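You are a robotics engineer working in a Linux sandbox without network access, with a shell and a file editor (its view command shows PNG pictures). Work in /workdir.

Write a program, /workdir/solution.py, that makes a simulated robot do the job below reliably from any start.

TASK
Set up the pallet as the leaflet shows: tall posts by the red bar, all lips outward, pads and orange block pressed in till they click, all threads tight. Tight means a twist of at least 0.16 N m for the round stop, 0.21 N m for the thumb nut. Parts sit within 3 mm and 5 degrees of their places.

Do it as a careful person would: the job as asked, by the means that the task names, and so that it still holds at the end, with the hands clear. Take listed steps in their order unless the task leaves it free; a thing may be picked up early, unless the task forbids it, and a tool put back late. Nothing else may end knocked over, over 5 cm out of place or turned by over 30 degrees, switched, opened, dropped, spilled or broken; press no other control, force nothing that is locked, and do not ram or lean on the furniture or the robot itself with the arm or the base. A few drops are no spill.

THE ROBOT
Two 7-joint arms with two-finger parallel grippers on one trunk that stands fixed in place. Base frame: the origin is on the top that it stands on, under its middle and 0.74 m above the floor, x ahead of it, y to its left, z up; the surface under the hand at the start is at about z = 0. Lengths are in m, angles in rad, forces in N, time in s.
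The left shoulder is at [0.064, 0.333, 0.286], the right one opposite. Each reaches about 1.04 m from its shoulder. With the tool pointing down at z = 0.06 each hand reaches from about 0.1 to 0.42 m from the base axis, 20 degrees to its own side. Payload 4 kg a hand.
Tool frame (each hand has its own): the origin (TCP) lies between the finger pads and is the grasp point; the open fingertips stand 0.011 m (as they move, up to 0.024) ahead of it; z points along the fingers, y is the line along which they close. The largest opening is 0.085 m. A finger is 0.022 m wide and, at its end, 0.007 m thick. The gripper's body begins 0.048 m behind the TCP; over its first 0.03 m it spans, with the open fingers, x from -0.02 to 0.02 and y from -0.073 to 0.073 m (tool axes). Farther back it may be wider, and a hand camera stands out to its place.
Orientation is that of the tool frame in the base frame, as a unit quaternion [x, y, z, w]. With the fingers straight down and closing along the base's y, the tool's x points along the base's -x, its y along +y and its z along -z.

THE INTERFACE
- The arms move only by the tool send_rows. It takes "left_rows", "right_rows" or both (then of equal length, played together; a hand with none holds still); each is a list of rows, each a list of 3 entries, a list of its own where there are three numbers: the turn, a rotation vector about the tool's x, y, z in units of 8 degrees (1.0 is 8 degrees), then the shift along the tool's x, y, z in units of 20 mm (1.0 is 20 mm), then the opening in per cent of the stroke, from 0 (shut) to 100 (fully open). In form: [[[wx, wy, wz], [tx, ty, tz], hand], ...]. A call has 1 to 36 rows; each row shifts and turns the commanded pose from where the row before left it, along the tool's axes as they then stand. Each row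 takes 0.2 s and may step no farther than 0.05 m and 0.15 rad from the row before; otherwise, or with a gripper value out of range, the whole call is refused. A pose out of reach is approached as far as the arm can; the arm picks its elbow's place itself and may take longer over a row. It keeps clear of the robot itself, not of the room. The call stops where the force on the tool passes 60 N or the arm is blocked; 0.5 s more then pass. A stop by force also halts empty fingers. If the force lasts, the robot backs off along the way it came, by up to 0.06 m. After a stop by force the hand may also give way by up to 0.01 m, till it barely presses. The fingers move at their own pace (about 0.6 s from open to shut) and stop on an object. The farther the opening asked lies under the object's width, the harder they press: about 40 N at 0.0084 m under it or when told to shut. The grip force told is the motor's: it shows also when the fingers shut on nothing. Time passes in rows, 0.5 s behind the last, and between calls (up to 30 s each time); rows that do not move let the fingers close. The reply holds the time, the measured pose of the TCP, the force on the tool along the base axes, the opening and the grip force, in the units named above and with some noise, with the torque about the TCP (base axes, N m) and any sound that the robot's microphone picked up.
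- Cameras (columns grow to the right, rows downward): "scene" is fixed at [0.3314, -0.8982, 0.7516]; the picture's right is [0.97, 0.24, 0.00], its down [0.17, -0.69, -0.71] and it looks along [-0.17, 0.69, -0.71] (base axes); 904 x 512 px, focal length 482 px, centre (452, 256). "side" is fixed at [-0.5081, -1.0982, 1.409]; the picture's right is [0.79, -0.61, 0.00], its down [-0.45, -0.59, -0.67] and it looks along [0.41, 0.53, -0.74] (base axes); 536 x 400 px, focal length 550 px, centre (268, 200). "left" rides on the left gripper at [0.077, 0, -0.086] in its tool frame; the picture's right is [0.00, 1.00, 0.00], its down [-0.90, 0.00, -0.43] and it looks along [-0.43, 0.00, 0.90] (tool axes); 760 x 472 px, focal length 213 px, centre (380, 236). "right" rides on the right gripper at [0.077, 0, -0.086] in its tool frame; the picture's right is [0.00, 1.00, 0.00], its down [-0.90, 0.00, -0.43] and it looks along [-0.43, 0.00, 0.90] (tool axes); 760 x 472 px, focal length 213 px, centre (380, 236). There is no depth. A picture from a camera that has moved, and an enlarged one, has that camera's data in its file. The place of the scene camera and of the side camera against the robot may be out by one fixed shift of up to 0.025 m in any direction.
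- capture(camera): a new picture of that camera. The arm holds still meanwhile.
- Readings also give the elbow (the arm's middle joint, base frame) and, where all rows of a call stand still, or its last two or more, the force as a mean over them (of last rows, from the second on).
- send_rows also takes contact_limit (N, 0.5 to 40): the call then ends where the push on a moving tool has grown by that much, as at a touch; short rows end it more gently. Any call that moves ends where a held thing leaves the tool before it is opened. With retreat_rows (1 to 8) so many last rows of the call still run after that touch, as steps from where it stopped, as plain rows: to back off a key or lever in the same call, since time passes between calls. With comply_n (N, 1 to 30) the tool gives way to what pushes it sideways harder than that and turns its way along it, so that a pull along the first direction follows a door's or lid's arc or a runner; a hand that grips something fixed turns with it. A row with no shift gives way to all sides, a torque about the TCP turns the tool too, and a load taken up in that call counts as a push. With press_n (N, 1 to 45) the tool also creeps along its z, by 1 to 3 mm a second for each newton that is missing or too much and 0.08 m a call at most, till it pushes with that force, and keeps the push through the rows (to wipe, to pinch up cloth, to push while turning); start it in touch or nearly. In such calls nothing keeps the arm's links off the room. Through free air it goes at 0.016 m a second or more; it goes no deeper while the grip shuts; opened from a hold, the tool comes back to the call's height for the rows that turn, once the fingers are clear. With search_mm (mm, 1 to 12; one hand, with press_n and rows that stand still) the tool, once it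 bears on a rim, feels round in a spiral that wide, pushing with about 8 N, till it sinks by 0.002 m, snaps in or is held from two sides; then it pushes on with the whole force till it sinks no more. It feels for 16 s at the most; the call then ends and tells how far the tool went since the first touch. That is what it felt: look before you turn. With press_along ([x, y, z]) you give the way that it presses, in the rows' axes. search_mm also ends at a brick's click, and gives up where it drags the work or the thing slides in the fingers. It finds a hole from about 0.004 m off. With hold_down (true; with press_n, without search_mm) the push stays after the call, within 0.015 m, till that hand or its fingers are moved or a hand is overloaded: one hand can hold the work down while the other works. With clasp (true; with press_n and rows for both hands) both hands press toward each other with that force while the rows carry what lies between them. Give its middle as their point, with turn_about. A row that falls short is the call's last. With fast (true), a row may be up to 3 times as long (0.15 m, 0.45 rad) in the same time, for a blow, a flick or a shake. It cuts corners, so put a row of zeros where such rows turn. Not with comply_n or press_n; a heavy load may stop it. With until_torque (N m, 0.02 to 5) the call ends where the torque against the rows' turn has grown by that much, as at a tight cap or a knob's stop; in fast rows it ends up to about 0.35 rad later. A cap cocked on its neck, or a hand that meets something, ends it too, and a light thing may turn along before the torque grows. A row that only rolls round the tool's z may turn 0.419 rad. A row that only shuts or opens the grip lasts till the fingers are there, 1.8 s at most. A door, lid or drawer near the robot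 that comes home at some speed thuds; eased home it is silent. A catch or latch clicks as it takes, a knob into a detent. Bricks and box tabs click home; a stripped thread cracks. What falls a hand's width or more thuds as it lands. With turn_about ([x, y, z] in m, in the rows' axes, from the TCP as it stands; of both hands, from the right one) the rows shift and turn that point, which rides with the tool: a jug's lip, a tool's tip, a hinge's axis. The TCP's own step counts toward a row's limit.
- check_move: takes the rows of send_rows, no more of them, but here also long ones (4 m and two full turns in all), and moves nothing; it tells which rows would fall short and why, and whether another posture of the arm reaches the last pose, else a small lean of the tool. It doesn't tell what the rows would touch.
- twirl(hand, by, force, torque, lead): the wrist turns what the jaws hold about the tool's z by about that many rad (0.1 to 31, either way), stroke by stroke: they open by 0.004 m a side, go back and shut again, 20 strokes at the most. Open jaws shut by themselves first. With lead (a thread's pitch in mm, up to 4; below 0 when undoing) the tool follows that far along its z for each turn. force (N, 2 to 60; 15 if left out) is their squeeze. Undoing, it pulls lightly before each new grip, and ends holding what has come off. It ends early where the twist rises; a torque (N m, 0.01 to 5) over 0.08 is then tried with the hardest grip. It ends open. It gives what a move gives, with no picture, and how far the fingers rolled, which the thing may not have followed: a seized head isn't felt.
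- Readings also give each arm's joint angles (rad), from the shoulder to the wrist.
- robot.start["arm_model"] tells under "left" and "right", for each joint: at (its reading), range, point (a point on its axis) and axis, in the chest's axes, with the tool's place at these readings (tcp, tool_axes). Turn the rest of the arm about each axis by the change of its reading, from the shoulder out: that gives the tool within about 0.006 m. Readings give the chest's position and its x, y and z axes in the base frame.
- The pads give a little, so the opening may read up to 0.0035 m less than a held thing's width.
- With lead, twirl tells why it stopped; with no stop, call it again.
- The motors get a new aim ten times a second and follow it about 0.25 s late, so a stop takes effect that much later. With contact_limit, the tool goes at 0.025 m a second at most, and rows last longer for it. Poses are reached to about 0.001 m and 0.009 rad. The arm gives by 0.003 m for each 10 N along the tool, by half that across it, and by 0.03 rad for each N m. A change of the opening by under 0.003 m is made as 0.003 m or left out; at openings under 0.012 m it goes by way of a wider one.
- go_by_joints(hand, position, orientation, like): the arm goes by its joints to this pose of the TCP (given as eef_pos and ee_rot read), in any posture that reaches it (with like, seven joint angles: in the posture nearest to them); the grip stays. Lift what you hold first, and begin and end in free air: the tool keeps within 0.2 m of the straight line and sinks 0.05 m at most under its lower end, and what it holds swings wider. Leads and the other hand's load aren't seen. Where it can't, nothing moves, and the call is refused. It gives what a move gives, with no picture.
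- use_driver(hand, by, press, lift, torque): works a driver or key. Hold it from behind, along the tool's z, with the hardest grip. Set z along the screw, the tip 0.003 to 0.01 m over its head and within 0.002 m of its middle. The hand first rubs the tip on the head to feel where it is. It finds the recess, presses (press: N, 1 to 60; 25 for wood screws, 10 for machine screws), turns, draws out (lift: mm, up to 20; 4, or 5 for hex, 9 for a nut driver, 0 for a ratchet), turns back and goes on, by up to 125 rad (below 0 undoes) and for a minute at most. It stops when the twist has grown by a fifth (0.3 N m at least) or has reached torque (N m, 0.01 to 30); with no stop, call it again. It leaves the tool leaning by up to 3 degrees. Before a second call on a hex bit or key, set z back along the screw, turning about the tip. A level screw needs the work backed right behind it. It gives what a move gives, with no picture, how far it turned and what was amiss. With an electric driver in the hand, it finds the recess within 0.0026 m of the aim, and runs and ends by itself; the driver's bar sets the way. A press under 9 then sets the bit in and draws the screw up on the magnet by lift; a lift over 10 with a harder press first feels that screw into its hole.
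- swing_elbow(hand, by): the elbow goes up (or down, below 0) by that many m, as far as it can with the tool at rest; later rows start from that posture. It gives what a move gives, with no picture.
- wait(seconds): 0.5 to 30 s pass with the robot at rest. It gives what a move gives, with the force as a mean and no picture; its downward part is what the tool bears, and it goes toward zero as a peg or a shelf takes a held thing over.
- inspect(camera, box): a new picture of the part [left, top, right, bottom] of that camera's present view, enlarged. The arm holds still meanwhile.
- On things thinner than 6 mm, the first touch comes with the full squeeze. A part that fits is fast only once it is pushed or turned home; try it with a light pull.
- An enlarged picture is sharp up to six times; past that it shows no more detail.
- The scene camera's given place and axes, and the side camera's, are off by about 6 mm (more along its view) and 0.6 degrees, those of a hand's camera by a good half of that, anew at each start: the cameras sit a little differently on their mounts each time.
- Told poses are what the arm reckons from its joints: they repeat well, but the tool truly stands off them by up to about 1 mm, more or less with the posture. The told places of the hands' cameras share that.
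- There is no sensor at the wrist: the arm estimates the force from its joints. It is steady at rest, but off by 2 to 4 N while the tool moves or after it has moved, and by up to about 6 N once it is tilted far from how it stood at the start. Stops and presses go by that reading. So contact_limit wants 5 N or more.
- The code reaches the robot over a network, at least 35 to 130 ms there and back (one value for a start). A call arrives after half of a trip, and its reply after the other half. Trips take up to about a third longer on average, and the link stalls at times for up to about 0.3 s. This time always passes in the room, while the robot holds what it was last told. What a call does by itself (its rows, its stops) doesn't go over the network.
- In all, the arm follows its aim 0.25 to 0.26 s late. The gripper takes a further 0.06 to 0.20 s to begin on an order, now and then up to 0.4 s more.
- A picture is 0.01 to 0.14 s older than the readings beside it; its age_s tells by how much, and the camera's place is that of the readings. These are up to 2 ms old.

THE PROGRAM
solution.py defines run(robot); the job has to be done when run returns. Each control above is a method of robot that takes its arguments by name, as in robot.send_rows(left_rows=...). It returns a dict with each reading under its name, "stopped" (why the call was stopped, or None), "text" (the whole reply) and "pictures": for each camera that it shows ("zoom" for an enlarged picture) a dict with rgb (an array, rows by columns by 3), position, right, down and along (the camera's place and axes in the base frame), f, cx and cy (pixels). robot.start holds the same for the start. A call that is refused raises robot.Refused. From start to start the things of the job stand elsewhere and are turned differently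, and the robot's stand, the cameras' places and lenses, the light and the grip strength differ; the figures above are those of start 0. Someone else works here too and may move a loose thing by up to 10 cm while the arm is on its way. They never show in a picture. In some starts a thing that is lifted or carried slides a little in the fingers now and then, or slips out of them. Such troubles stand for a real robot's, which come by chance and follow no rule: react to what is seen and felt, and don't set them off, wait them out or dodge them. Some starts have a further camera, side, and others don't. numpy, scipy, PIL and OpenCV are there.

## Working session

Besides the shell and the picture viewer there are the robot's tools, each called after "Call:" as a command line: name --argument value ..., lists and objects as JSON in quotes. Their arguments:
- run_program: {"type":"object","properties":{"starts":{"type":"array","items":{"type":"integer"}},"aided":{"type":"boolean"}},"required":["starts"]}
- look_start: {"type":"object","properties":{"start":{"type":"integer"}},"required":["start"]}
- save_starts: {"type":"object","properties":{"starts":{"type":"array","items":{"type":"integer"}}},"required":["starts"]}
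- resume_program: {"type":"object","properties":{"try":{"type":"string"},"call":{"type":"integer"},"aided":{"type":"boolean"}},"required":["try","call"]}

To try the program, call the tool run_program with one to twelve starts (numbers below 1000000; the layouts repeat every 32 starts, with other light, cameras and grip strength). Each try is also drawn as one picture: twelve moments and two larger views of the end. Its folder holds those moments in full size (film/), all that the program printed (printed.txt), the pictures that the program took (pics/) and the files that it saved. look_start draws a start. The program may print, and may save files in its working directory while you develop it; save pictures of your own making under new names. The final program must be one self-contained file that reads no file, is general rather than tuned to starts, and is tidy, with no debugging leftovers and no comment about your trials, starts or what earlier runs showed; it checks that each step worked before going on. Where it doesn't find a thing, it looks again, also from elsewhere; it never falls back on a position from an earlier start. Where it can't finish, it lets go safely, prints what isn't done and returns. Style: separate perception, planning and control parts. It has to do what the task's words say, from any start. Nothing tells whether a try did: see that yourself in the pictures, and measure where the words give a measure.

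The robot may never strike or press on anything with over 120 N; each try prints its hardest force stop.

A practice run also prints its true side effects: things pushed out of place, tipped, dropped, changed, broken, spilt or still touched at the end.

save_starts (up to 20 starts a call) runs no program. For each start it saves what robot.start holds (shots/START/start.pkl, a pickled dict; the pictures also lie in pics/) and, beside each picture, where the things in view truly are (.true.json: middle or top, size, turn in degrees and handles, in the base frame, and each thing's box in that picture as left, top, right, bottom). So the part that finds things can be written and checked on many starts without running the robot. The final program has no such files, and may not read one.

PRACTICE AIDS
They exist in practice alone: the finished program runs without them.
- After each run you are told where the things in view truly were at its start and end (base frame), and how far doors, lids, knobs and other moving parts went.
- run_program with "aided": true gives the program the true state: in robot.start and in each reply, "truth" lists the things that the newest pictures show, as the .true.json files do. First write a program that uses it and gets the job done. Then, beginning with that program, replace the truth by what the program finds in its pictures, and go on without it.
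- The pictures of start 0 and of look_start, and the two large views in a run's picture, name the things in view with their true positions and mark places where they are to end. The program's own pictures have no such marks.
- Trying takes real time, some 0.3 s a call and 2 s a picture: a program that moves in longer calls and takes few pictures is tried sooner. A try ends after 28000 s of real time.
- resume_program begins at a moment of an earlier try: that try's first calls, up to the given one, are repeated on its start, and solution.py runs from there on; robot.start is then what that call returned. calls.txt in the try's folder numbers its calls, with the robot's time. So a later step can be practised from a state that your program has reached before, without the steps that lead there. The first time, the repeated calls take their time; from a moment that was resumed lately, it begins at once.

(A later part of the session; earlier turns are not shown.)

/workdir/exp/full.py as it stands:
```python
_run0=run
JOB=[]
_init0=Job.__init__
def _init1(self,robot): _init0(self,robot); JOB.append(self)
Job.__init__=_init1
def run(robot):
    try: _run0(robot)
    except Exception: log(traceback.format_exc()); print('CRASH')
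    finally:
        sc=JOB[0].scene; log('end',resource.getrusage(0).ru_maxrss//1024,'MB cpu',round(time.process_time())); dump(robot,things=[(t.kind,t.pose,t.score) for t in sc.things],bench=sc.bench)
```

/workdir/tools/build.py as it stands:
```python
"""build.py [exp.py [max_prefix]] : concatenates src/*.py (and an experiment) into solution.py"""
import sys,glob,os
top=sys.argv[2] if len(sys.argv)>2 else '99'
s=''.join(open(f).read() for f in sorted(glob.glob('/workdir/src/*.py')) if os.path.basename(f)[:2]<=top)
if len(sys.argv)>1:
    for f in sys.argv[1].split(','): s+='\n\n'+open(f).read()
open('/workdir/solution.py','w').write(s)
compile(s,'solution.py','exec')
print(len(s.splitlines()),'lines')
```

```bash
cd /workdir && grep -E "INJECT|aside|press|TROUBLE|in hand|doubtful|on seat|=====|push" runs/046_start79/log.txt | cut -c1-150
```

```text
1410s/521 ===== pad
1440s/532 in hand 0.87 18 [-0.1 -0.4 -0.  -1.1  0.2  0.2] 17.1
1440s/532 INJECT [2. 0. 0.]
1451s/537 in hand 0.86 19 [-0.3 -0.4 -0.  -1.3  0.8  0.2] 17.1
1454s/540 in hand 0.8 21 [-0.2 -0.4 -0.  -0.9 -0.3  0.2] 17.1
1455s/541 aside [0. 0. 0.]
1458s/542 press 7 {} off [-0.3 -0.2  6.7] [-1.04 -0.62  6.81]  None
1460s/544 press 14 {} off [ 0.2 -0.3  6.6] [-2.7  -0.37 14.26]  None
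1462s/546 in hand 0.79 22 [-0.2 -0.1 -0.  -0.6 -0.2  0.1] 17.1
1464s/547 aside [1.4 0.  0. ]
1466s/548 press 7 {} off [1.5 0.7 6.7] [-0.55 -0.15  5.86]  None
1468s/550 press 14 {} off [1.5 0.6 6.6] [-1.94  0.05 12.85]  None
1471s/552 in hand 0.8 23 [ 0.3  0.1  0.  -0.2 -1.4  0.2] 17.1
1473s/553 aside [-0.7  1.2  0. ]
1475s/554 press 7 {} off [-1.6  0.6  0.8] [ 0.3  -0.39  3.63]  None
1477s/556 press 7 {} off [-1.6  0.6  0.7] [-0.28 -0.21  7.54]  None
1479s/558 press 20 {} off [-1.9  0.5 -0.2] [-3.98 -0.49 18.88] snap None
1485s/560 on seat pad 0.83 24 [   0.     0.1    0.5   -2.5    1.1 1833.3]
1485s/560 ===== pad
1509s/574 in hand 0.85 27 [ 0.1 -0.2  0.  -0.1 -2.3 -0. ] 17.1
1509s/574 INJECT [-1.1  1.1  0. ]
1515s/578 in hand 0.86 28 [ 0.5 -0.7  0.  -1.6 -3.3  0.1] 17.1
1518s/580 in hand 0.82 30 [-0.1  0.4 -0.   0.7 -0.   0.3] 17.7
1520s/581 aside [0. 0. 0.]
1522s/582 press 7 {} off [ 0.3 -0.3  0.9] [-2.76  0.18  0.31]  None
1524s/584 press 7 {} off [ 0.3 -0.2  0.9] [-3.18 -0.1   2.45]  None
1526s/586 press 20 {} off [ 1.   0.1 -0.2] [-3.85 -4.87 14.12] snap None
1532s/589 on seat pad 0.82 31 [    0.1     0.1     0.4    -2.1    -1.  -1832.4]
1532s/589 ===== pad
1556s/601 in hand 0.83 34 [-0.7 -0.8 -0.1 -1.4  4.6  0.1] 17.1
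1556s/601 INJECT [ 0.  -2.4  0. ]
1561s/604 in hand 0.86 35 [ 0.7 -0.4  0.  -1.  -2.7 -0. ] 17.1
1564s/607 in hand 0.74 37 [ 0.3  0.3 -0.  -0.7 -0.8  0.1] 17.7
1565s/608 aside [0. 0. 0.]
1567s/609 press 7 {} off [ 0.2 -0.1  5.6] [ 0.28 -0.68  5.88]  None
1570s/611 press 7 {} off [ 0.4 -0.2  5.6] [-0.27 -1.32  7.89]  None
1572s/612 press 14 {} off [ 0.5 -0.3  5.5] [-1.28 -0.94 13.81]  None
1575s/614 in hand 0.77 38 [ 0.2  0.2 -0.  -0.6 -0.5  0.1] 17.7
1576s/616 aside [1.4 0.  0. ]
1578s/617 press 7 {} off [ 1.7 -0.6  5.9] [ 0.06 -0.35  6.44]  None
1581s/619 press 7 {} off [ 1.7 -0.5  5.9] [ 0.42 -0.73  7.72]  None
1583s/621 press 14 {} off [ 2.1 -0.7  5.8] [-1.05  0.21 14.6 ]  None
1586s/623 in hand 0.75 39 [-0.2 -0.1 -0.1 -0.8  2.1  0.1] 17.7
1587s/624 aside [-0.7  1.2  0. ]
1590s/626 press 7 {} off [0.4 1.6 0.2] [ 0.92 -0.78  4.08]  None
1592s/627 press 7 {} off [0.5 1.6 0.2] [-0.05 -0.18  7.9 ]  None
1594s/629 press 20 {} off [ 0.2  1.9 -0.9] [-2.01  1.96 18.89] snap None
1599s/632 on seat pad 0.8 40 [    0.1     0.1     0.5    -1.2    -2.1 -1832.8]
1599s/632 ===== pad
1625s/643 in hand 0.87 43 [ 0.3  0.8  0.   0.3 -1.5 -0. ] 17.1
1625s/643 INJECT [-1.6 -0.9  0. ]
1631s/645 in hand 0.88 44 [ 0.8  0.   0.1 -0.1 -3.7 -0. ] 17.1
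1634s/648 in hand 0.85 46 [ 0.1  0.  -0.  -0.6 -1.   0.1] 18.0
1635s/649 aside [0. 0. 0.]
1638s/650 press 7 {} off [0.5 0.6 0.6] [-1.64  0.33  2.13]  None
1640s/652 press 7 {} off [0.4 0.6 0.7] [-1.21  0.43  4.18]  None
1642s/653 press 20 {} off [ 1.   0.8 -0.7] [-2.23 -3.33 15.67] snap None
1647s/655 on seat pad 0.87 47 [  -0.1   -0.1    0.3    1.1    0.4 -786.2]
```

```bash
cd /workdir && export PYTHONPATH=$PYTHONPATH:tools OMP_NUM_THREADS=1 && cp -r src bak/src_c11a && python3 tools/final.py bak/final_b.py && python3 tools/build.py exp/dbg.py,exp/full.py
```

```text
2722 lines
used once: ['__add__', 'run', '__len__']
unused in distances {'values'}
debug words: []
long lines: 0
2792 lines
```

Call:
run_program --starts '[90,93,94,95,96,97,98,99,100,101]'

```text
start 90: the program ran to its end; ended at 5571 s after 3449 calls; force stops 0; side effects: none; picture: runs/047_start90/film.png
truly, at the start (base frame, m): pallet deck middle [0.326, -0.19, 0.03], turned -102.0 degrees; tall post middle [0.333, 0.241, 0.042], turned 145.0 degrees; tall post middle [0.326, 0.037, 0.048], turned -93.0 degrees; short post middle [0.133, 0.083, 0.031], turned -60.0 degrees; short post middle [0.171, -0.123, 0.031], turned 136.0 degrees; end bar middle [0.38, -0.413, 0.024], turned 71.0 degrees; rest pad middle [0.248, -0.425, 0.015], turned -84.0 degrees; rest pad middle [0.138, -0.483, 0.009], turned 43.0 degrees; rest pad middle [0.064, -0.481, 0.009], turned -8.0 degrees; rest pad middle [0.052, -0.57, 0.009], turned -123.0 degrees; data block middle [0.113, -0.642, 0.01], turned 90.0 degrees; round stop middle [0.471, -0.719, 0.018], turned -65.0 degrees; thumb nut middle [0.142, -0.217, 0.009], turned -8.0 degrees; thumb nut middle [0.18, -0.388, 0.009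], turned -100.0 degrees; bushes bin middle [0.663, -0.66, 0.363], turned -90.0 degrees; pad board middle [0.317, -0.494, 0.007], turned -84.0 degrees
truly, at the end (base frame, m): pallet deck middle [0.325, -0.189, 0.03], turned -102.0 degrees; tall post middle [0.333, 0.241, 0.042], turned 145.0 degrees; tall post middle [0.326, 0.037, 0.048], turned -93.0 degrees; short post middle [0.133, 0.083, 0.031], turned -60.0 degrees; short post middle [0.171, -0.123, 0.031], turned 136.0 degrees; end bar middle [0.352, -0.063, 0.036], turned 79.0 degrees; rest pad middle [0.248, -0.425, 0.015], turned -84.0 degrees; rest pad middle [0.138, -0.483, 0.009], turned 43.0 degrees; rest pad middle [0.064, -0.481, 0.009], turned -8.0 degrees; rest pad middle [0.052, -0.57, 0.009], turned -123.0 degrees; data block middle [0.327, -0.181, 0.028], turned -102.0 degrees; round stop middle [0.471, -0.719, 0.018], turned -65.0 degrees; thumb nut middle [0.379, -0.069, 0.054], turned 91.0 degrees; thumb nut middle [0.324, -0.058, 0.054], turned 0.0 degrees; dowels bin middle [0.663, 0.26, 0.363], turned -90.0 degrees
Trying again: the nut is not on its seat.
Trying again: not found: nut.
Trying again: the nut could not be gripped where it lay.
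Trying again: no place to look from.
Trying again: not found: nut.
Trying again: no place to look from.
Trying again: not found: nut.
Trying again: no place to look from.
Trying again: no place to look from.
Trying again: the nut could not be gripped where it lay.
Trying again: no place to look from.
Trying again: not found: nut.
Stopped: not found: nut.
Not mounted: nut, stop, tall post, tall post, short post, short post, pad, pad, pad, pad.

start 93: the program ran to its end; ended at 1789 s after 890 calls; force stops 0; side effects: none; picture: runs/047_start93/film.png
truly, at the start (base frame, m): pallet deck middle [0.347, -0.048, 0.03], turned -88.0 degrees; tall post middle [0.447, 0.245, 0.042], turned 162.0 degrees; tall post middle [0.346, 0.118, 0.035], turned -88.0 degrees; short post middle [0.364, 0.386, 0.031], turned -44.0 degrees; short post middle [0.163, 0.129, 0.031], turned 123.0 degrees; end bar middle [0.32, -0.283, 0.024], turned -90.0 degrees; rest pad middle [0.159, -0.218, 0.009], turned 157.0 degrees; rest pad middle [0.148, -0.346, 0.009], turned -25.0 degrees; rest pad middle [0.228, -0.38, 0.015], turned -90.0 degrees; rest pad middle [0.313, -0.506, 0.009], turned 14.0 degrees; data block middle [0.455, -0.494, 0.01], turned -75.0 degrees; round stop middle [0.138, -0.409, 0.018], turned 54.0 degrees; thumb nut middle [0.442, -0.411, 0.009], turned -138.0 degrees; thumb nut middle [0.155, -0.471, 0.009], turned -35.0 degrees; bushes bin middle [0.663, -0.51, 0.363], turned -90.0 degrees; leaflet middle [0.59, -0.081, 0.133], turned -93.0 degrees
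truly, at the end (base frame, m): pallet deck middle [0.347, -0.047, 0.03], turned -88.0 degrees; tall post middle [0.401, 0.023, 0.056], turned -88.0 degrees; tall post middle [0.289, 0.019, 0.056], turned 91.0 degrees; short post middle [0.292, -0.101, 0.045], turned 92.0 degrees; short post middle [0.405, -0.097, 0.045], turned -88.0 degrees; end bar middle [0.343, 0.081, 0.036], turned -88.0 degrees; rest pad middle [0.292, 0.019, 0.08], turned 49.0 degrees; rest pad middle [0.295, -0.101, 0.058], turned -102.0 degrees; rest pad middle [0.402, -0.098, 0.058], turned -170.0 degrees; rest pad middle [0.398, 0.023, 0.08], turned -132.0 degrees; data block middle [0.347, -0.039, 0.028], turned 91.0 degrees; round stop middle [0.35, -0.159, 0.056], turned 97.0 degrees; thumb nut middle [0.315, 0.08, 0.054], turned 20.0 degrees; thumb nut middle [0.371, 0.082, 0.054], turned 110.0 degrees; dowels bin middle [0.663, 0.41, 0.363], turned -90.0 degrees; bushes bin middle [0.663, -0.51, 0.363], turned -90.0 degrees
Trying again: the block has shifted.
Trying again: the nut has shifted.
Trying again: the pad is not where it was.
Trying again: the tall post has shifted.
The pallet is set up.

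start 94: the program ran to its end; ended at 1905 s after 862 calls; force stops 0; side effects: none; picture: runs/047_start94/film.png
truly, at the start (base frame, m): pallet deck middle [0.27, -0.02, 0.03], turned -86.0 degrees; tall post middle [0.223, 0.464, 0.017], turned 74.0 degrees; tall post middle [0.345, 0.262, 0.048], turned -70.0 degrees; short post middle [0.032, 0.226, 0.031], turned -164.0 degrees; short post middle [0.055, 0.14, 0.031], turned 135.0 degrees; end bar middle [0.308, -0.285, 0.024], turned 54.0 degrees; rest pad middle [0.008, -0.158, 0.009], turned -38.0 degrees; rest pad middle [0.026, -0.247, 0.009], turned -172.0 degrees; rest pad middle [0.075, -0.242, 0.009], turned -82.0 degrees; rest pad middle [0.33, -0.482, 0.009], turned -134.0 degrees; data block middle [0.237, -0.521, 0.01], turned 131.0 degrees; round stop middle [0.212, -0.225, 0.025], turned 50.0 degrees; thumb nut middle [0.122, -0.055, 0.009], turned -42.0 degrees; thumb nut middle [0.383, -0.437, 0.009], turned -176.0 degrees; bushes bin middle [0.613, -0.51, 0.363], turned -90.0 degrees; leaflet middle [0.533, -0.145, 0.133], turned -99.0 degrees
truly, at the end (base frame, m): pallet deck middle [0.27, -0.02, 0.03], turned -86.0 degrees; tall post middle [0.209, 0.043, 0.056], turned 94.0 degrees; tall post middle [0.321, 0.052, 0.056], turned -86.0 degrees; short post middle [0.218, -0.077, 0.045], turned 94.0 degrees; short post middle [0.329, -0.069, 0.045], turned -86.0 degrees; end bar middle [0.261, 0.107, 0.036], turned 94.0 degrees; rest pad middle [0.212, 0.044, 0.08], turned 38.0 degrees; rest pad middle [0.326, -0.069, 0.058], turned 87.0 degrees; rest pad middle [0.221, -0.076, 0.058], turned 27.0 degrees; rest pad middle [0.318, 0.051, 0.08], turned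 89.0 degrees; data block middle [0.27, -0.013, 0.028], turned -86.0 degrees; round stop middle [0.278, -0.132, 0.056], turned 55.0 degrees; thumb nut middle [0.289, 0.109, 0.054], turned -167.0 degrees; thumb nut middle [0.233, 0.105, 0.054], turned -41.0 degrees; dowels bin middle [0.613, 0.41, 0.363], turned -90.0 degrees; bushes bin middle [0.613, -0.51, 0.363], turned -90.0 degrees
Trying again: the block was not gripped as planned.
Trying again: the tall post has shifted.
Trying again: the tall post has shifted.
Trying again: the short post has shifted.
Trying again: the short post has shifted.
The pallet is set up.

start 95: the program ran to its end; ended at 1733 s after 845 calls; force stops 0; side effects: none; picture: runs/047_start95/film.png
truly, at the start (base frame, m): pallet deck middle [0.333, 0.224, 0.03], turned -93.0 degrees; tall post middle [0.411, 0.641, 0.042], turned -41.0 degrees; tall post middle [0.343, 0.468, 0.042], turned 79.0 degrees; short post middle [0.174, 0.676, 0.019], turned -171.0 degrees; short post middle [0.138, 0.487, 0.037], turned -105.0 degrees; end bar middle [0.273, -0.002, 0.023], turned -67.0 degrees; rest pad middle [0.097, 0.141, 0.009], turned 121.0 degrees; rest pad middle [0.091, 0.022, 0.009], turned 112.0 degrees; rest pad middle [0.089, -0.057, 0.009], turned -135.0 degrees; rest pad middle [0.252, -0.289, 0.009], turned 66.0 degrees; data block middle [0.42, -0.21, 0.01], turned 12.0 degrees; round stop middle [0.435, -0.157, 0.017], turned -33.0 degrees; thumb nut middle [0.171, 0.144, 0.009], turned -115.0 degrees; thumb nut middle [0.166, -0.222, 0.009], turned -140.0 degrees; dowels bin middle [0.663, 0.66, 0.363], turned -90.0 degrees; leaflet middle [0.578, 0.145, 0.133], turned -82.0 degrees
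truly, at the end (base frame, m): pallet deck middle [0.333, 0.225, 0.03], turned -93.0 degrees; tall post middle [0.281, 0.296, 0.056], turned 86.0 degrees; tall post middle [0.393, 0.289, 0.056], turned -94.0 degrees; short post middle [0.274, 0.176, 0.045], turned 87.0 degrees; short post middle [0.386, 0.169, 0.045], turned -94.0 degrees; end bar middle [0.34, 0.352, 0.036], turned 87.0 degrees; rest pad middle [0.39, 0.29, 0.08], turned 13.0 degrees; rest pad middle [0.277, 0.176, 0.058], turned -178.0 degrees; rest pad middle [0.383, 0.169, 0.058], turned -102.0 degrees; rest pad middle [0.284, 0.296, 0.08], turned -128.0 degrees; data block middle [0.333, 0.233, 0.028], turned 87.0 degrees; round stop middle [0.326, 0.113, 0.056], turned 54.0 degrees; thumb nut middle [0.368, 0.351, 0.054], turned -125.0 degrees; thumb nut middle [0.312, 0.354, 0.054], turned -126.0 degrees; bushes bin middle [0.663, -0.26, 0.363], turned -90.0 degrees
The pallet is set up.

start 96: the program ran to its end; ended at 1703 s after 835 calls; force stops 0; side effects: none; picture: runs/047_start96/film.png
truly, at the start (base frame, m): pallet deck middle [0.325, -0.088, 0.03], turned -95.0 degrees; tall post middle [0.482, 0.314, 0.017], turned 55.0 degrees; tall post middle [0.349, 0.183, 0.048], turned -98.0 degrees; short post middle [0.136, 0.194, 0.031], turned -44.0 degrees; short post middle [0.259, 0.196, 0.037], turned -98.0 degrees; end bar middle [0.327, -0.313, 0.024], turned 5.0 degrees; rest pad middle [0.228, -0.33, 0.015], turned -90.0 degrees; rest pad middle [0.228, -0.38, 0.015], turned -90.0 degrees; rest pad middle [0.228, -0.43, 0.015], turned -90.0 degrees; rest pad middle [0.248, -0.557, 0.009], turned -8.0 degrees; data block middle [0.455,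 -0.547, 0.01], turned -139.0 degrees; round stop middle [0.445, -0.419, 0.018], turned 101.0 degrees; thumb nut middle [0.191, -0.227, 0.009], turned 69.0 degrees; thumb nut middle [0.341, -0.458, 0.022], turned 129.0 degrees; bushes bin middle [0.663, -0.56, 0.363], turned -90.0 degrees; leaflet middle [0.552, -0.104, 0.133], turned -87.0 degrees
truly, at the end (base frame, m): pallet deck middle [0.325, -0.088, 0.03], turned -95.0 degrees; tall post middle [0.274, -0.016, 0.056], turned 85.0 degrees; tall post middle [0.386, -0.025, 0.056], turned -95.0 degrees; short post middle [0.264, -0.135, 0.045], turned 85.0 degrees; short post middle [0.377, -0.145, 0.045], turned -95.0 degrees; end bar middle [0.336, 0.039, 0.036], turned 85.0 degrees; rest pad middle [0.277, -0.016, 0.08], turned -95.0 degrees; rest pad middle [0.374, -0.144, 0.058], turned 168.0 degrees; rest pad middle [0.267, -0.136, 0.058], turned -1.0 degrees; rest pad middle [0.383, -0.025, 0.08], turned -142.0 degrees; data block middle [0.325, -0.08, 0.028], turned 85.0 degrees; round stop middle [0.315, -0.2, 0.056], turned 48.0 degrees; thumb nut middle [0.307, 0.042, 0.054], turned -128.0 degrees; thumb nut middle [0.363, 0.037, 0.054], turned -86.0 degrees; dowels bin middle [0.663, 0.36, 0.363], turned -90.0 degrees; bushes bin middle [0.663, -0.56, 0.363], turned -90.0 degrees
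The pallet is set up.

start 97: the program ran to its end; ended at 1677 s after 777 calls; force stops 0; side effects: none; picture: runs/047_start97/film.png
truly, at the start (base frame, m): pallet deck middle [0.25, 0.089, 0.03], turned 6.0 degrees; tall post middle [0.387, 0.444, 0.048], turned -93.0 degrees; tall post middle [0.385, 0.235, 0.042], turned -125.0 degrees; short post middle [0.202, 0.416, 0.031], turned -144.0 degrees; short post middle [0.263, 0.242, 0.031], turned -104.0 degrees; end bar middle [0.355, -0.088, 0.024], turned -96.0 degrees; rest pad middle [0.156, -0.082, 0.009], turned -41.0 degrees; rest pad middle [0.258, -0.126, 0.015], turned -96.0 degrees; rest pad middle [0.137, -0.133, 0.009], turned -61.0 degrees; rest pad middle [0.071, -0.144, 0.009], turned 160.0 degrees; data block middle [0.28, -0.377, 0.01], turned 70.0 degrees; round stop middle [0.345, -0.14, 0.031], turned 147.0 degrees; thumb nut middle [0.228, -0.349, 0.009], turned -116.0 degrees; thumb nut middle [0.411, -0.322, 0.009], turned 165.0 degrees; leaflet middle [0.587, 0.11, 0.133], turned -91.0 degrees; pad board middle [0.317, -0.157, 0.007], turned -96.0 degrees
truly, at the end (base frame, m): pallet deck middle [0.248, 0.088, 0.03], turned 5.0 degrees; tall post middle [0.175, 0.138, 0.056], turned 5.0 degrees; tall post middle [0.185, 0.026, 0.056], turned -175.0 degrees; short post middle [0.294, 0.148, 0.045], turned 6.0 degrees; short post middle [0.305, 0.037, 0.045], turned -174.0 degrees; end bar middle [0.121, 0.077, 0.036], turned -175.0 degrees; rest pad middle [0.175, 0.135, 0.08], turned 179.0 degrees; rest pad middle [0.305, 0.04, 0.058], turned 67.0 degrees; rest pad middle [0.295, 0.145, 0.058], turned -86.0 degrees; rest pad middle [0.185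, 0.029, 0.08], turned -54.0 degrees; data block middle [0.24, 0.087, 0.028], turned 5.0 degrees; round stop middle [0.359, 0.098, 0.056], turned -153.0 degrees; thumb nut middle [0.118, 0.104, 0.054], turned 114.0 degrees; thumb nut middle [0.123, 0.048, 0.054], turned -68.0 degrees; bushes bin middle [0.663, -0.36, 0.363], turned -90.0 degrees; dowels bin middle [0.663, 0.56, 0.363], turned -90.0 degrees
The pallet is set up.

start 98: the program ran to its end; ended at 1735 s after 814 calls; force stops 0; side effects: none; picture: runs/047_start98/film.png
truly, at the start (base frame, m): pallet deck middle [0.285, 0.206, 0.03], turned -82.0 degrees; tall post middle [0.37, 0.64, 0.042], turned -126.0 degrees; tall post middle [0.357, 0.442, 0.048], turned -86.0 degrees; short post middle [0.228, 0.612, 0.031], turned 12.0 degrees; short post middle [0.057, 0.48, 0.031], turned -145.0 degrees; end bar middle [0.326, -0.013, 0.024], turned -111.0 degrees; rest pad middle [0.168, -0.036, 0.009], turned 100.0 degrees; rest pad middle [0.179, 0.017, 0.009], turned 27.0 degrees; rest pad middle [0.118, -0.093, 0.009], turned -43.0 degrees; rest pad middle [0.125, -0.143, 0.009], turned 21.0 degrees; data block middle [0.186, -0.245, 0.01], turned 47.0 degrees; round stop middle [0.415, -0.022, 0.018], turned 34.0 degrees; thumb nut middle [0.416, -0.124, 0.009], turned 157.0 degrees; thumb nut middle [0.142, 0.134, 0.009], turned 160.0 degrees; leaflet middle [0.564, 0.246, 0.133], turned -83.0 degrees; post holder middle [0.308, 0.484, 0.009], turned -86.0 degrees
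truly, at the end (base frame, m): pallet deck middle [0.285, 0.206, 0.03], turned -82.0 degrees; tall post middle [0.33, 0.281, 0.056], turned -82.0 degrees; tall post middle [0.219, 0.265, 0.056], turned 99.0 degrees; short post middle [0.348, 0.162, 0.045], turned -81.0 degrees; short post middle [0.237, 0.146, 0.045], turned 98.0 degrees; end bar middle [0.266, 0.333, 0.036], turned 99.0 degrees; rest pad middle [0.24, 0.147, 0.058], turned 176.0 degrees; rest pad middle [0.327, 0.281, 0.08], turned 117.0 degrees; rest pad middle [0.222, 0.266, 0.08], turned 31.0 degrees; rest pad middle [0.345, 0.162, 0.058], turned -88.0 degrees; data block middle [0.283, 0.214, 0.028], turned -82.0 degrees; round stop middle [0.301, 0.095, 0.056], turned -126.0 degrees; thumb nut middle [0.293, 0.337, 0.054], turned -64.0 degrees; thumb nut middle [0.238, 0.328, 0.054], turned 115.0 degrees; bushes bin middle [0.663, -0.26, 0.363], turned -90.0 degrees
The pallet is set up.

start 99: the program ran to its end; ended at 1806 s after 850 calls; force stops 0; side effects: none; picture: runs/047_start99/film.png
truly, at the start (base frame, m): pallet deck middle [0.322, -0.175, 0.03], turned -92.0 degrees; tall post middle [0.143, 0.22, 0.042], turned -125.0 degrees; tall post middle [0.335, 0.045, 0.048], turned -90.0 degrees; short post middle [0.117, 0.147, 0.031], turned -175.0 degrees; short post middle [0.076, -0.128, 0.031], turned 76.0 degrees; end bar middle [0.341, -0.42, 0.024], turned -84.0 degrees; rest pad middle [0.166, -0.296, 0.009], turned -105.0 degrees; rest pad middle [0.255, -0.476, 0.015], turned -84.0 degrees; rest pad middle [0.203, -0.56, 0.009], turned -6.0 degrees; rest pad middle [0.174, -0.682, 0.009], turned 123.0 degrees; data block middle [0.33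, -0.693, 0.01], turned 27.0 degrees; round stop middle [0.156, -0.497, 0.018], turned -167.0 degrees; thumb nut middle [0.157, -0.233, 0.009], turned 157.0 degrees; thumb nut middle [0.386, -0.487, 0.022], turned -137.0 degrees; leaflet middle [0.58, -0.122, 0.133], turned -92.0 degrees; pad board middle [0.319, -0.495, 0.007], turned -84.0 degrees
truly, at the end (base frame, m): pallet deck middle [0.321, -0.174, 0.03], turned -92.0 degrees; tall post middle [0.379, -0.108, 0.056], turned -92.0 degrees; tall post middle [0.267, -0.104, 0.056], turned 88.0 degrees; short post middle [0.263, -0.224, 0.045], turned 88.0 degrees; short post middle [0.375, -0.228, 0.045], turned -92.0 degrees; end bar middle [0.326, -0.047, 0.036], turned 88.0 degrees; rest pad middle [0.27, -0.104, 0.08], turned 108.0 degrees; rest pad middle [0.372, -0.228, 0.058], turned -57.0 degrees; rest pad middle [0.266, -0.224, 0.058], turned -169.0 degrees; rest pad middle [0.376, -0.108, 0.08], turned 17.0 degrees; data block middle [0.321, -0.166, 0.028], turned -92.0 degrees; round stop middle [0.317, -0.286, 0.056], turned -38.0 degrees; thumb nut middle [0.354, -0.047, 0.054], turned -95.0 degrees; thumb nut middle [0.298, -0.045, 0.054], turned 14.0 degrees; dowels bin middle [0.663, 0.26, 0.363], turned -90.0 degrees
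Trying again: the block was not gripped as planned.
Trying again: the nut is not on its seat.
The pallet is set up.

start 100: the program ran to its end; ended at 1943 s after 954 calls; force stops 0; side effects: none; picture: runs/047_start100/film.png
truly, at the start (base frame, m): pallet deck middle [0.226, 0.16, 0.03], turned -98.0 degrees; tall post middle [0.237, 0.606, 0.042], turned 87.0 degrees; tall post middle [0.406, 0.481, 0.019], turned 121.0 degrees; short post middle [0.034, 0.472, 0.031], turned 69.0 degrees; short post middle [0.19, 0.398, 0.037], turned -92.0 degrees; end bar middle [0.308, -0.064, 0.024], turned 35.0 degrees; rest pad middle [0.139, -0.045, 0.009], turned 54.0 degrees; rest pad middle [0.052, -0.138, 0.009], turned 64.0 degrees; rest pad middle [0.178, -0.18, 0.015], turned -90.0 degrees; rest pad middle [0.207, -0.331, 0.009], turned 124.0 degrees; data block middle [0.258, -0.346, 0.01], turned 158.0 degrees; round stop middle [0.334, -0.291, 0.018], turned -120.0 degrees; thumb nut middle [0.108, -0.229, 0.009], turned 49.0 degrees; thumb nut middle [0.357, -0.142, 0.009], turned 83.0 degrees; dowels bin middle [0.613, 0.61, 0.363], turned -90.0 degrees; bushes bin middle [0.613, -0.31, 0.363], turned -90.0 degrees
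truly, at the end (base frame, m): pallet deck middle [0.226, 0.16, 0.03], turned -99.0 degrees; tall post middle [0.291, 0.219, 0.056], turned -98.0 degrees; tall post middle [0.181, 0.236, 0.056], turned 82.0 degrees; short post middle [0.163, 0.117, 0.045], turned 81.0 degrees; short post middle [0.274, 0.101, 0.045], turned -99.0 degrees; end bar middle [0.245, 0.287, 0.036], turned 81.0 degrees; rest pad middle [0.166, 0.117, 0.058], turned -176.0 degrees; rest pad middle [0.184, 0.235, 0.08], turned -61.0 degrees; rest pad middle [0.271, 0.101, 0.058], turned -125.0 degrees; rest pad middle [0.288, 0.219, 0.08], turned -66.0 degrees; data block middle [0.227, 0.168, 0.028], turned 81.0 degrees; round stop middle [0.209, 0.049, 0.056], turned -147.0 degrees; thumb nut middle [0.273, 0.282, 0.054], turned -47.0 degrees; thumb nut middle [0.217, 0.291, 0.054], turned 43.0 degrees; bushes bin middle [0.613, -0.31, 0.363], turned -90.0 degrees; dowels bin middle [0.613, 0.61, 0.363], turned -90.0 degrees
The pallet is set up.

start 101: the program ran to its end; ended at 1603 s after 770 calls; force stops 0; side effects: none; picture: runs/047_start101/film.png
truly, at the start (base frame, m): pallet deck middle [0.311, 0.115, 0.03], turned 103.0 degrees; tall post middle [0.414, 0.531, 0.017], turned -120.0 degrees; tall post middle [0.445, 0.352, 0.042], turned 55.0 degrees; short post middle [0.276, 0.547, 0.031], turned 2.0 degrees; short post middle [0.244, 0.34, 0.037], turned -89.0 degrees; end bar middle [0.338, -0.179, 0.024], turned -131.0 degrees; rest pad middle [0.125, -0.042, 0.009], turned -5.0 degrees; rest pad middle [0.267, -0.223, 0.015], turned -80.0 degrees; rest pad middle [0.075, -0.129, 0.009], turned -32.0 degrees; rest pad middle [0.038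, -0.252, 0.009], turned -94.0 degrees; data block middle [0.401, -0.295, 0.016], turned -80.0 degrees; round stop middle [0.169, -0.348, 0.018], turned -11.0 degrees; thumb nut middle [0.239, -0.135, 0.012], turned 132.0 degrees; thumb nut middle [0.223, -0.218, 0.009], turned -53.0 degrees; dowels bin middle [0.663, 0.56, 0.363], turned -90.0 degrees; post holder middle [0.289, 0.385, 0.009], turned -89.0 degrees
truly, at the end (base frame, m): pallet deck middle [0.311, 0.115, 0.03], turned 103.0 degrees; tall post middle [0.38, 0.061, 0.056], turned -77.0 degrees; tall post middle [0.271, 0.036, 0.056], turned 103.0 degrees; short post middle [0.354, 0.178, 0.045], turned -77.0 degrees; short post middle [0.244, 0.154, 0.045], turned 103.0 degrees; end bar middle [0.339, -0.01, 0.036], turned -78.0 degrees; rest pad middle [0.274, 0.037, 0.08], turned 82.0 degrees; rest pad middle [0.247, 0.154, 0.058], turned 178.0 degrees; rest pad middle [0.377, 0.06, 0.08], turned 67.0 degrees; rest pad middle [0.351, 0.177, 0.058], turned -157.0 degrees; data block middle [0.312, 0.107, 0.028], turned 103.0 degrees; round stop middle [0.286, 0.224, 0.056], turned -166.0 degrees; thumb nut middle [0.366, -0.004, 0.054], turned 15.0 degrees; thumb nut middle [0.311, -0.016, 0.054], turned 110.0 degrees; bushes bin middle [0.663, -0.36, 0.363], turned -90.0 degrees; dowels bin middle [0.663, 0.56, 0.363], turned -90.0 degrees
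The pallet is set up.
```

```bash
cd /workdir && n=$(grep -n "TROUBLE" runs/047_start90/log.txt | head -1 | cut -d: -f1) && sed -n "$((n-32)),$((n+75))p" runs/047_start90/log.txt | grep -v -E " from | hop " | cut -c1-190; echo; n=$(grep -n "TROUBLE nut" runs/047_start99/log.txt | head -1 | cut -d: -f1) && sed -n "$((n-25)),$((n+70))p" runs/047_start99/log.txt | grep -v -E " from | hop " | cut -c1-190
```

```text
704s/499   firm 0.67 0.2 slid 0.67 [-0.   0.5 -0.3]
704s/499 in hand 0.67 114 [ 0.2 -0.4  0.  -0.5 -2.8  1. ] 27.6
704s/499 locate deck 0.94 114 [-0.2 -0.   0.4  0.3  0.5  0.1]
705s/500 aside [0. 0. 0.]
708s/501 press 7 {} off [-0.3  0.3  5.2] [ 0.29 -0.25  2.67]  None
710s/502 press 7 {} off [-0.2  0.1  5.2] [0.01 0.29 4.97]  None
715s/505 locate deck 0.95 115 [0.1 0.1 0.2 0.3 0.2 1. ]
715s/505 on seat nut 0.67 115 [ 0.1 -0.   6.  -0.2  0.1 -3.2]
720s/508 locate deck 0.89 116 [0.1 0.1 0.3 0.5 0.2 0.8]
720s/508 on seat nut 0.52 116 [ 0.  -0.   5.8  0.1 -0.2 -2.6]
733s/514 twirl None 0.3 18 [ 0.4 -0.1 -1. ] 2.5 40.8 
746s/519 twirl None 0.3 18 [ 0.5 -0.5 -1.1] 2.5 41.2 
760s/524 twirl None 0.3 18 [-0.3 -1.1  0.2] 2.49 41.6 
773s/530 twirl None 0.3 18 [ 0.3 -0.2  0.1] 2.51 41.6 
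786s/536 twirl None 0.3 18 [-0.2 -0.9 -0.4] 2.49 41.2 
799s/543 twirl None 0.3 18 [ 0.4  0.1 -0.6] 2.5 41.2 
812s/549 twirl None 0.3 18 [-0.5 -1.2 -0.9] 2.5 41.6 
825s/555 twirl None 0.3 18 [-0.1 -0.6 -1.3] 2.5 41.6 
839s/561 twirl None 0.3 18 [-0.  -0.8  0.5] 2.5 41.6 
852s/567 twirl None 0.3 18 [ 0.1 -0.5  0.4] 2.5 41.2 
865s/573 twirl None 0.3 18 [-0.1 -0.9 -0.2] 2.5 41.6 
878s/579 twirl None 0.3 18 [ 0.5 -0.1 -0.8] 2.5 42.0 
891s/585 twirl None 0.3 18 [-0.4 -1.  -0.9] 2.5 41.6 
904s/592 twirl None 0.3 18 [-0.1 -0.8 -0.6] 2.5 41.2 
918s/598 twirl None 0.3 18 [-0.  -0.2 -1. ] 2.5 41.6 
936s/606 twirl the twist at the wrist ros 0.3 60 [ 0.1 -0.5 -1.4] 0.55 41.6 
946s/610 twirl None 0.6 60 [ 0.5 -1.   0.2] 1.1 41.2 
958s/615 twirl None 0.6 60 [0.5 0.1 0. ] 1.1 41.2 
962s/617 locate deck 0.89 117 [-0.1 -0.3  0.3  0.4  0.2  0.1]
962s/618 on seat nut 0.42 117 [  0.   -0.   -0.1  -0.1   0.3 196.2]
962s/618 TROUBLE nut the nut is not on its seat
981s/624 there? leaflet 102 111
981s/624 there? leaflet 102 111
981s/624 there? deck 837 899
981s/624 there? deck 837 899
981s/624 there? pad board 97 114
981s/624 there? pad board 97 114
981s/624 there? post holder 340 357
981s/624 there? post holder 340 357
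981s/624 there? bar 259 340
981s/624 there? nut 163 188
981s/624 there? block 218 238
981s/624 spots [('black', [323, -57, 57])]
993s/630    flips nut [0.88, 0.56, 0.56, 0.88]
993s/630 found nut 0.88 [323.7 -57.2  46.3][-0.   0.  90.2] [120, 121, 122]
1007s/638 spots [('black', [324, -56, 57]), ('black', [535, -29, 15])]
1027s/648    flips nut [0.9, 0.59, 0.59, 0.9]
1027s/648 found nut 0.89 [323.7 -57.4  45.7][-0.   0.  90.1] [128, 130, 132]
1027s/649    flips nut [0.18, 0.12, 0.12, 0.18]
1027s/651    flips nut [0.18, 0.12, 0.12, 0.18]
1027s/651 found nut 0.18 [536.8 -41.   35.1][  94.9    8.6 -178.9] [129, 131, 133]
1047s/662 spots [('black', [571, -52, 20]), ('black', [324, -56, 58]), ('black', [601, -71, 9])]

735s/504 descent None [-0.8  0.5  0.3 -0.4 -2.   7.1] [0.3 0.  0.4]
738s/505 gripped nut 27.6 [-0.13  1.44  1.06] 30.7
741s/508 in hand 0.91 119 [ 0.3  0.5  0.1 -0.1  3.9  6.5] 27.6
749s/511   firm 0.9 1.6 slid 0.88 [-0.   1.  -1.9]
749s/511 in hand 0.88 120 [ 0.4 -1.   1.9 -1.2 -9.   4.1] 27.6
749s/512 locate deck 0.92 121 [0.7 0.  0.5 1.1 0.4 1.8]
752s/514 in hand 0.88 122 [-0.4 -0.2 -0.1 -0.7 -0.1  2.6] 27.6
752s/514 locate deck 0.87 122 [-0.2 -0.2  0.6  0.5  0.8 -0.3]
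754s/514 aside [0. 0. 0.]
756s/516 press 7 {} off [-0.9 -0.2  4.6] [-0.52  0.09  2.78]  None
759s/517 press 7 {} off [-0.9 -0.1  4.6] [-1.44 -0.82  5.99]  None
764s/519 locate deck 0.94 123 [0.2 0.1 0.6 0.9 0.4 0.1]
764s/519 on seat nut 0.91 123 [-0.1  0.   5.5  0.1 -0.2  0.1]
782s/525 locate deck 0.96 124 [ 0.6 -1.1  0.6  0.2  0.5 -3.9]
782s/525 on seat nut 0.35 124 [ 0.  -0.   5.9 -0.1 -0.1 -4.1]
782s/525 TROUBLE nut the nut is not on its seat
802s/534 there? leaflet 161 211
802s/534 there? leaflet 161 211
802s/534 there? deck 1243 1263
802s/534 there? deck 1243 1263
802s/534 there? pad board 20 20
802s/534 there? pad board 20 20
802s/534 there? post holder 584 616
802s/534 there? post holder 584 616
802s/534 there? nut 275 286
802s/534 there? bar 384 555
802s/534 there? block 475 496
802s/534 spots [('black', [299, -45, 57])]
815s/541    flips nut [0.86, 0.55, 0.55, 0.86]
815s/541 found nut 0.86 [298.4 -45.7  52.4][  0.    0.  -92.3] [130, 131, 132]
815s/542 locate deck 0.97 133 [ 0.1 -0.3  0.9  0.4 -0.4  0.3]
815s/542 on seat nut 0.91 133 [0.1 0.1 5.7 0.6 0.4 1.1]
830s/547 locate deck 0.94 134 [-1.4  1.5  0.5 -0.4  0.6  0.9]
830s/547 on seat nut 0.91 134 [ 0.   0.1  5.6  0.4  1.  -4.4]
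844s/553 twirl None 0.3 18 [-1.  -1.1  0.6] 2.5 41.2 
857s/559 twirl None 0.3 18 [-0.6 -0.5  0.3] 2.5 41.2 
870s/563 twirl None 0.3 18 [-0.8 -1.1  0.6] 2.5 41.8 
883s/568 twirl None 0.3 18 [-0.8 -1.3  1.4] 2.5 41.5 
897s/575 twirl None 0.3 18 [-0.8 -1.4 -0.5] 2.5 41.2 
910s/580 twirl None 0.3 18 [-0.9 -1.2 -0.2] 2.5 41.2 
924s/585 twirl None 0.3 18 [-1.4 -1.4  0.6] 2.5 41.5 
937s/591 twirl None 0.3 18 [-0.6 -1.4  0.8] 2.5 41.8 
950s/597 twirl None 0.3 18 [-1.1 -1.2  0.5] 2.5 41.2 
964s/603 twirl None 0.3 18 [-2.  -0.9  1.5] 2.5 41.2 
977s/609 twirl None 0.3 18 [-1.6 -1.  -0.2] 2.5 41.5 
990s/615 twirl None 0.3 18 [-1.7 -1.1 -0. ] 2.5 41.8 
1004s/620 twirl None 0.3 18 [-1.8 -0.3 -0.5] 2.49 41.5 
1017s/627 twirl None 0.3 18 [-2.1 -0.2  0.2] 2.5 41.2 
1030s/633 twirl None 0.3 18 [-2.5 -0.7  1.1] 2.5 41.5 
1052s/642 twirl the twist at the wrist ros 0.3 60 [-2.4 -0.8 -1.1] 0.46 42.5 
1062s/647 twirl None 0.6 60 [-1.8 -1.5  0.8] 1.1 41.5 
1072s/653 twirl None 0.6 60 [-2.1 -0.4  0.5] 1.1 41.5 
1077s/655 locate deck 0.94 135 [-0.4 -0.9  0.5 -0.2  0.8  5. ]
1077s/655 on seat nut 0.86 135 [  0.    0.1  -0.3   0.4   0.2 274.1]
1077s/655 ===== stop
1077s/656 plan left Station cost 6.6 grasp [  0.  -15.   37.6][180.  60. -90.] 0.0 pick 2.6
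```

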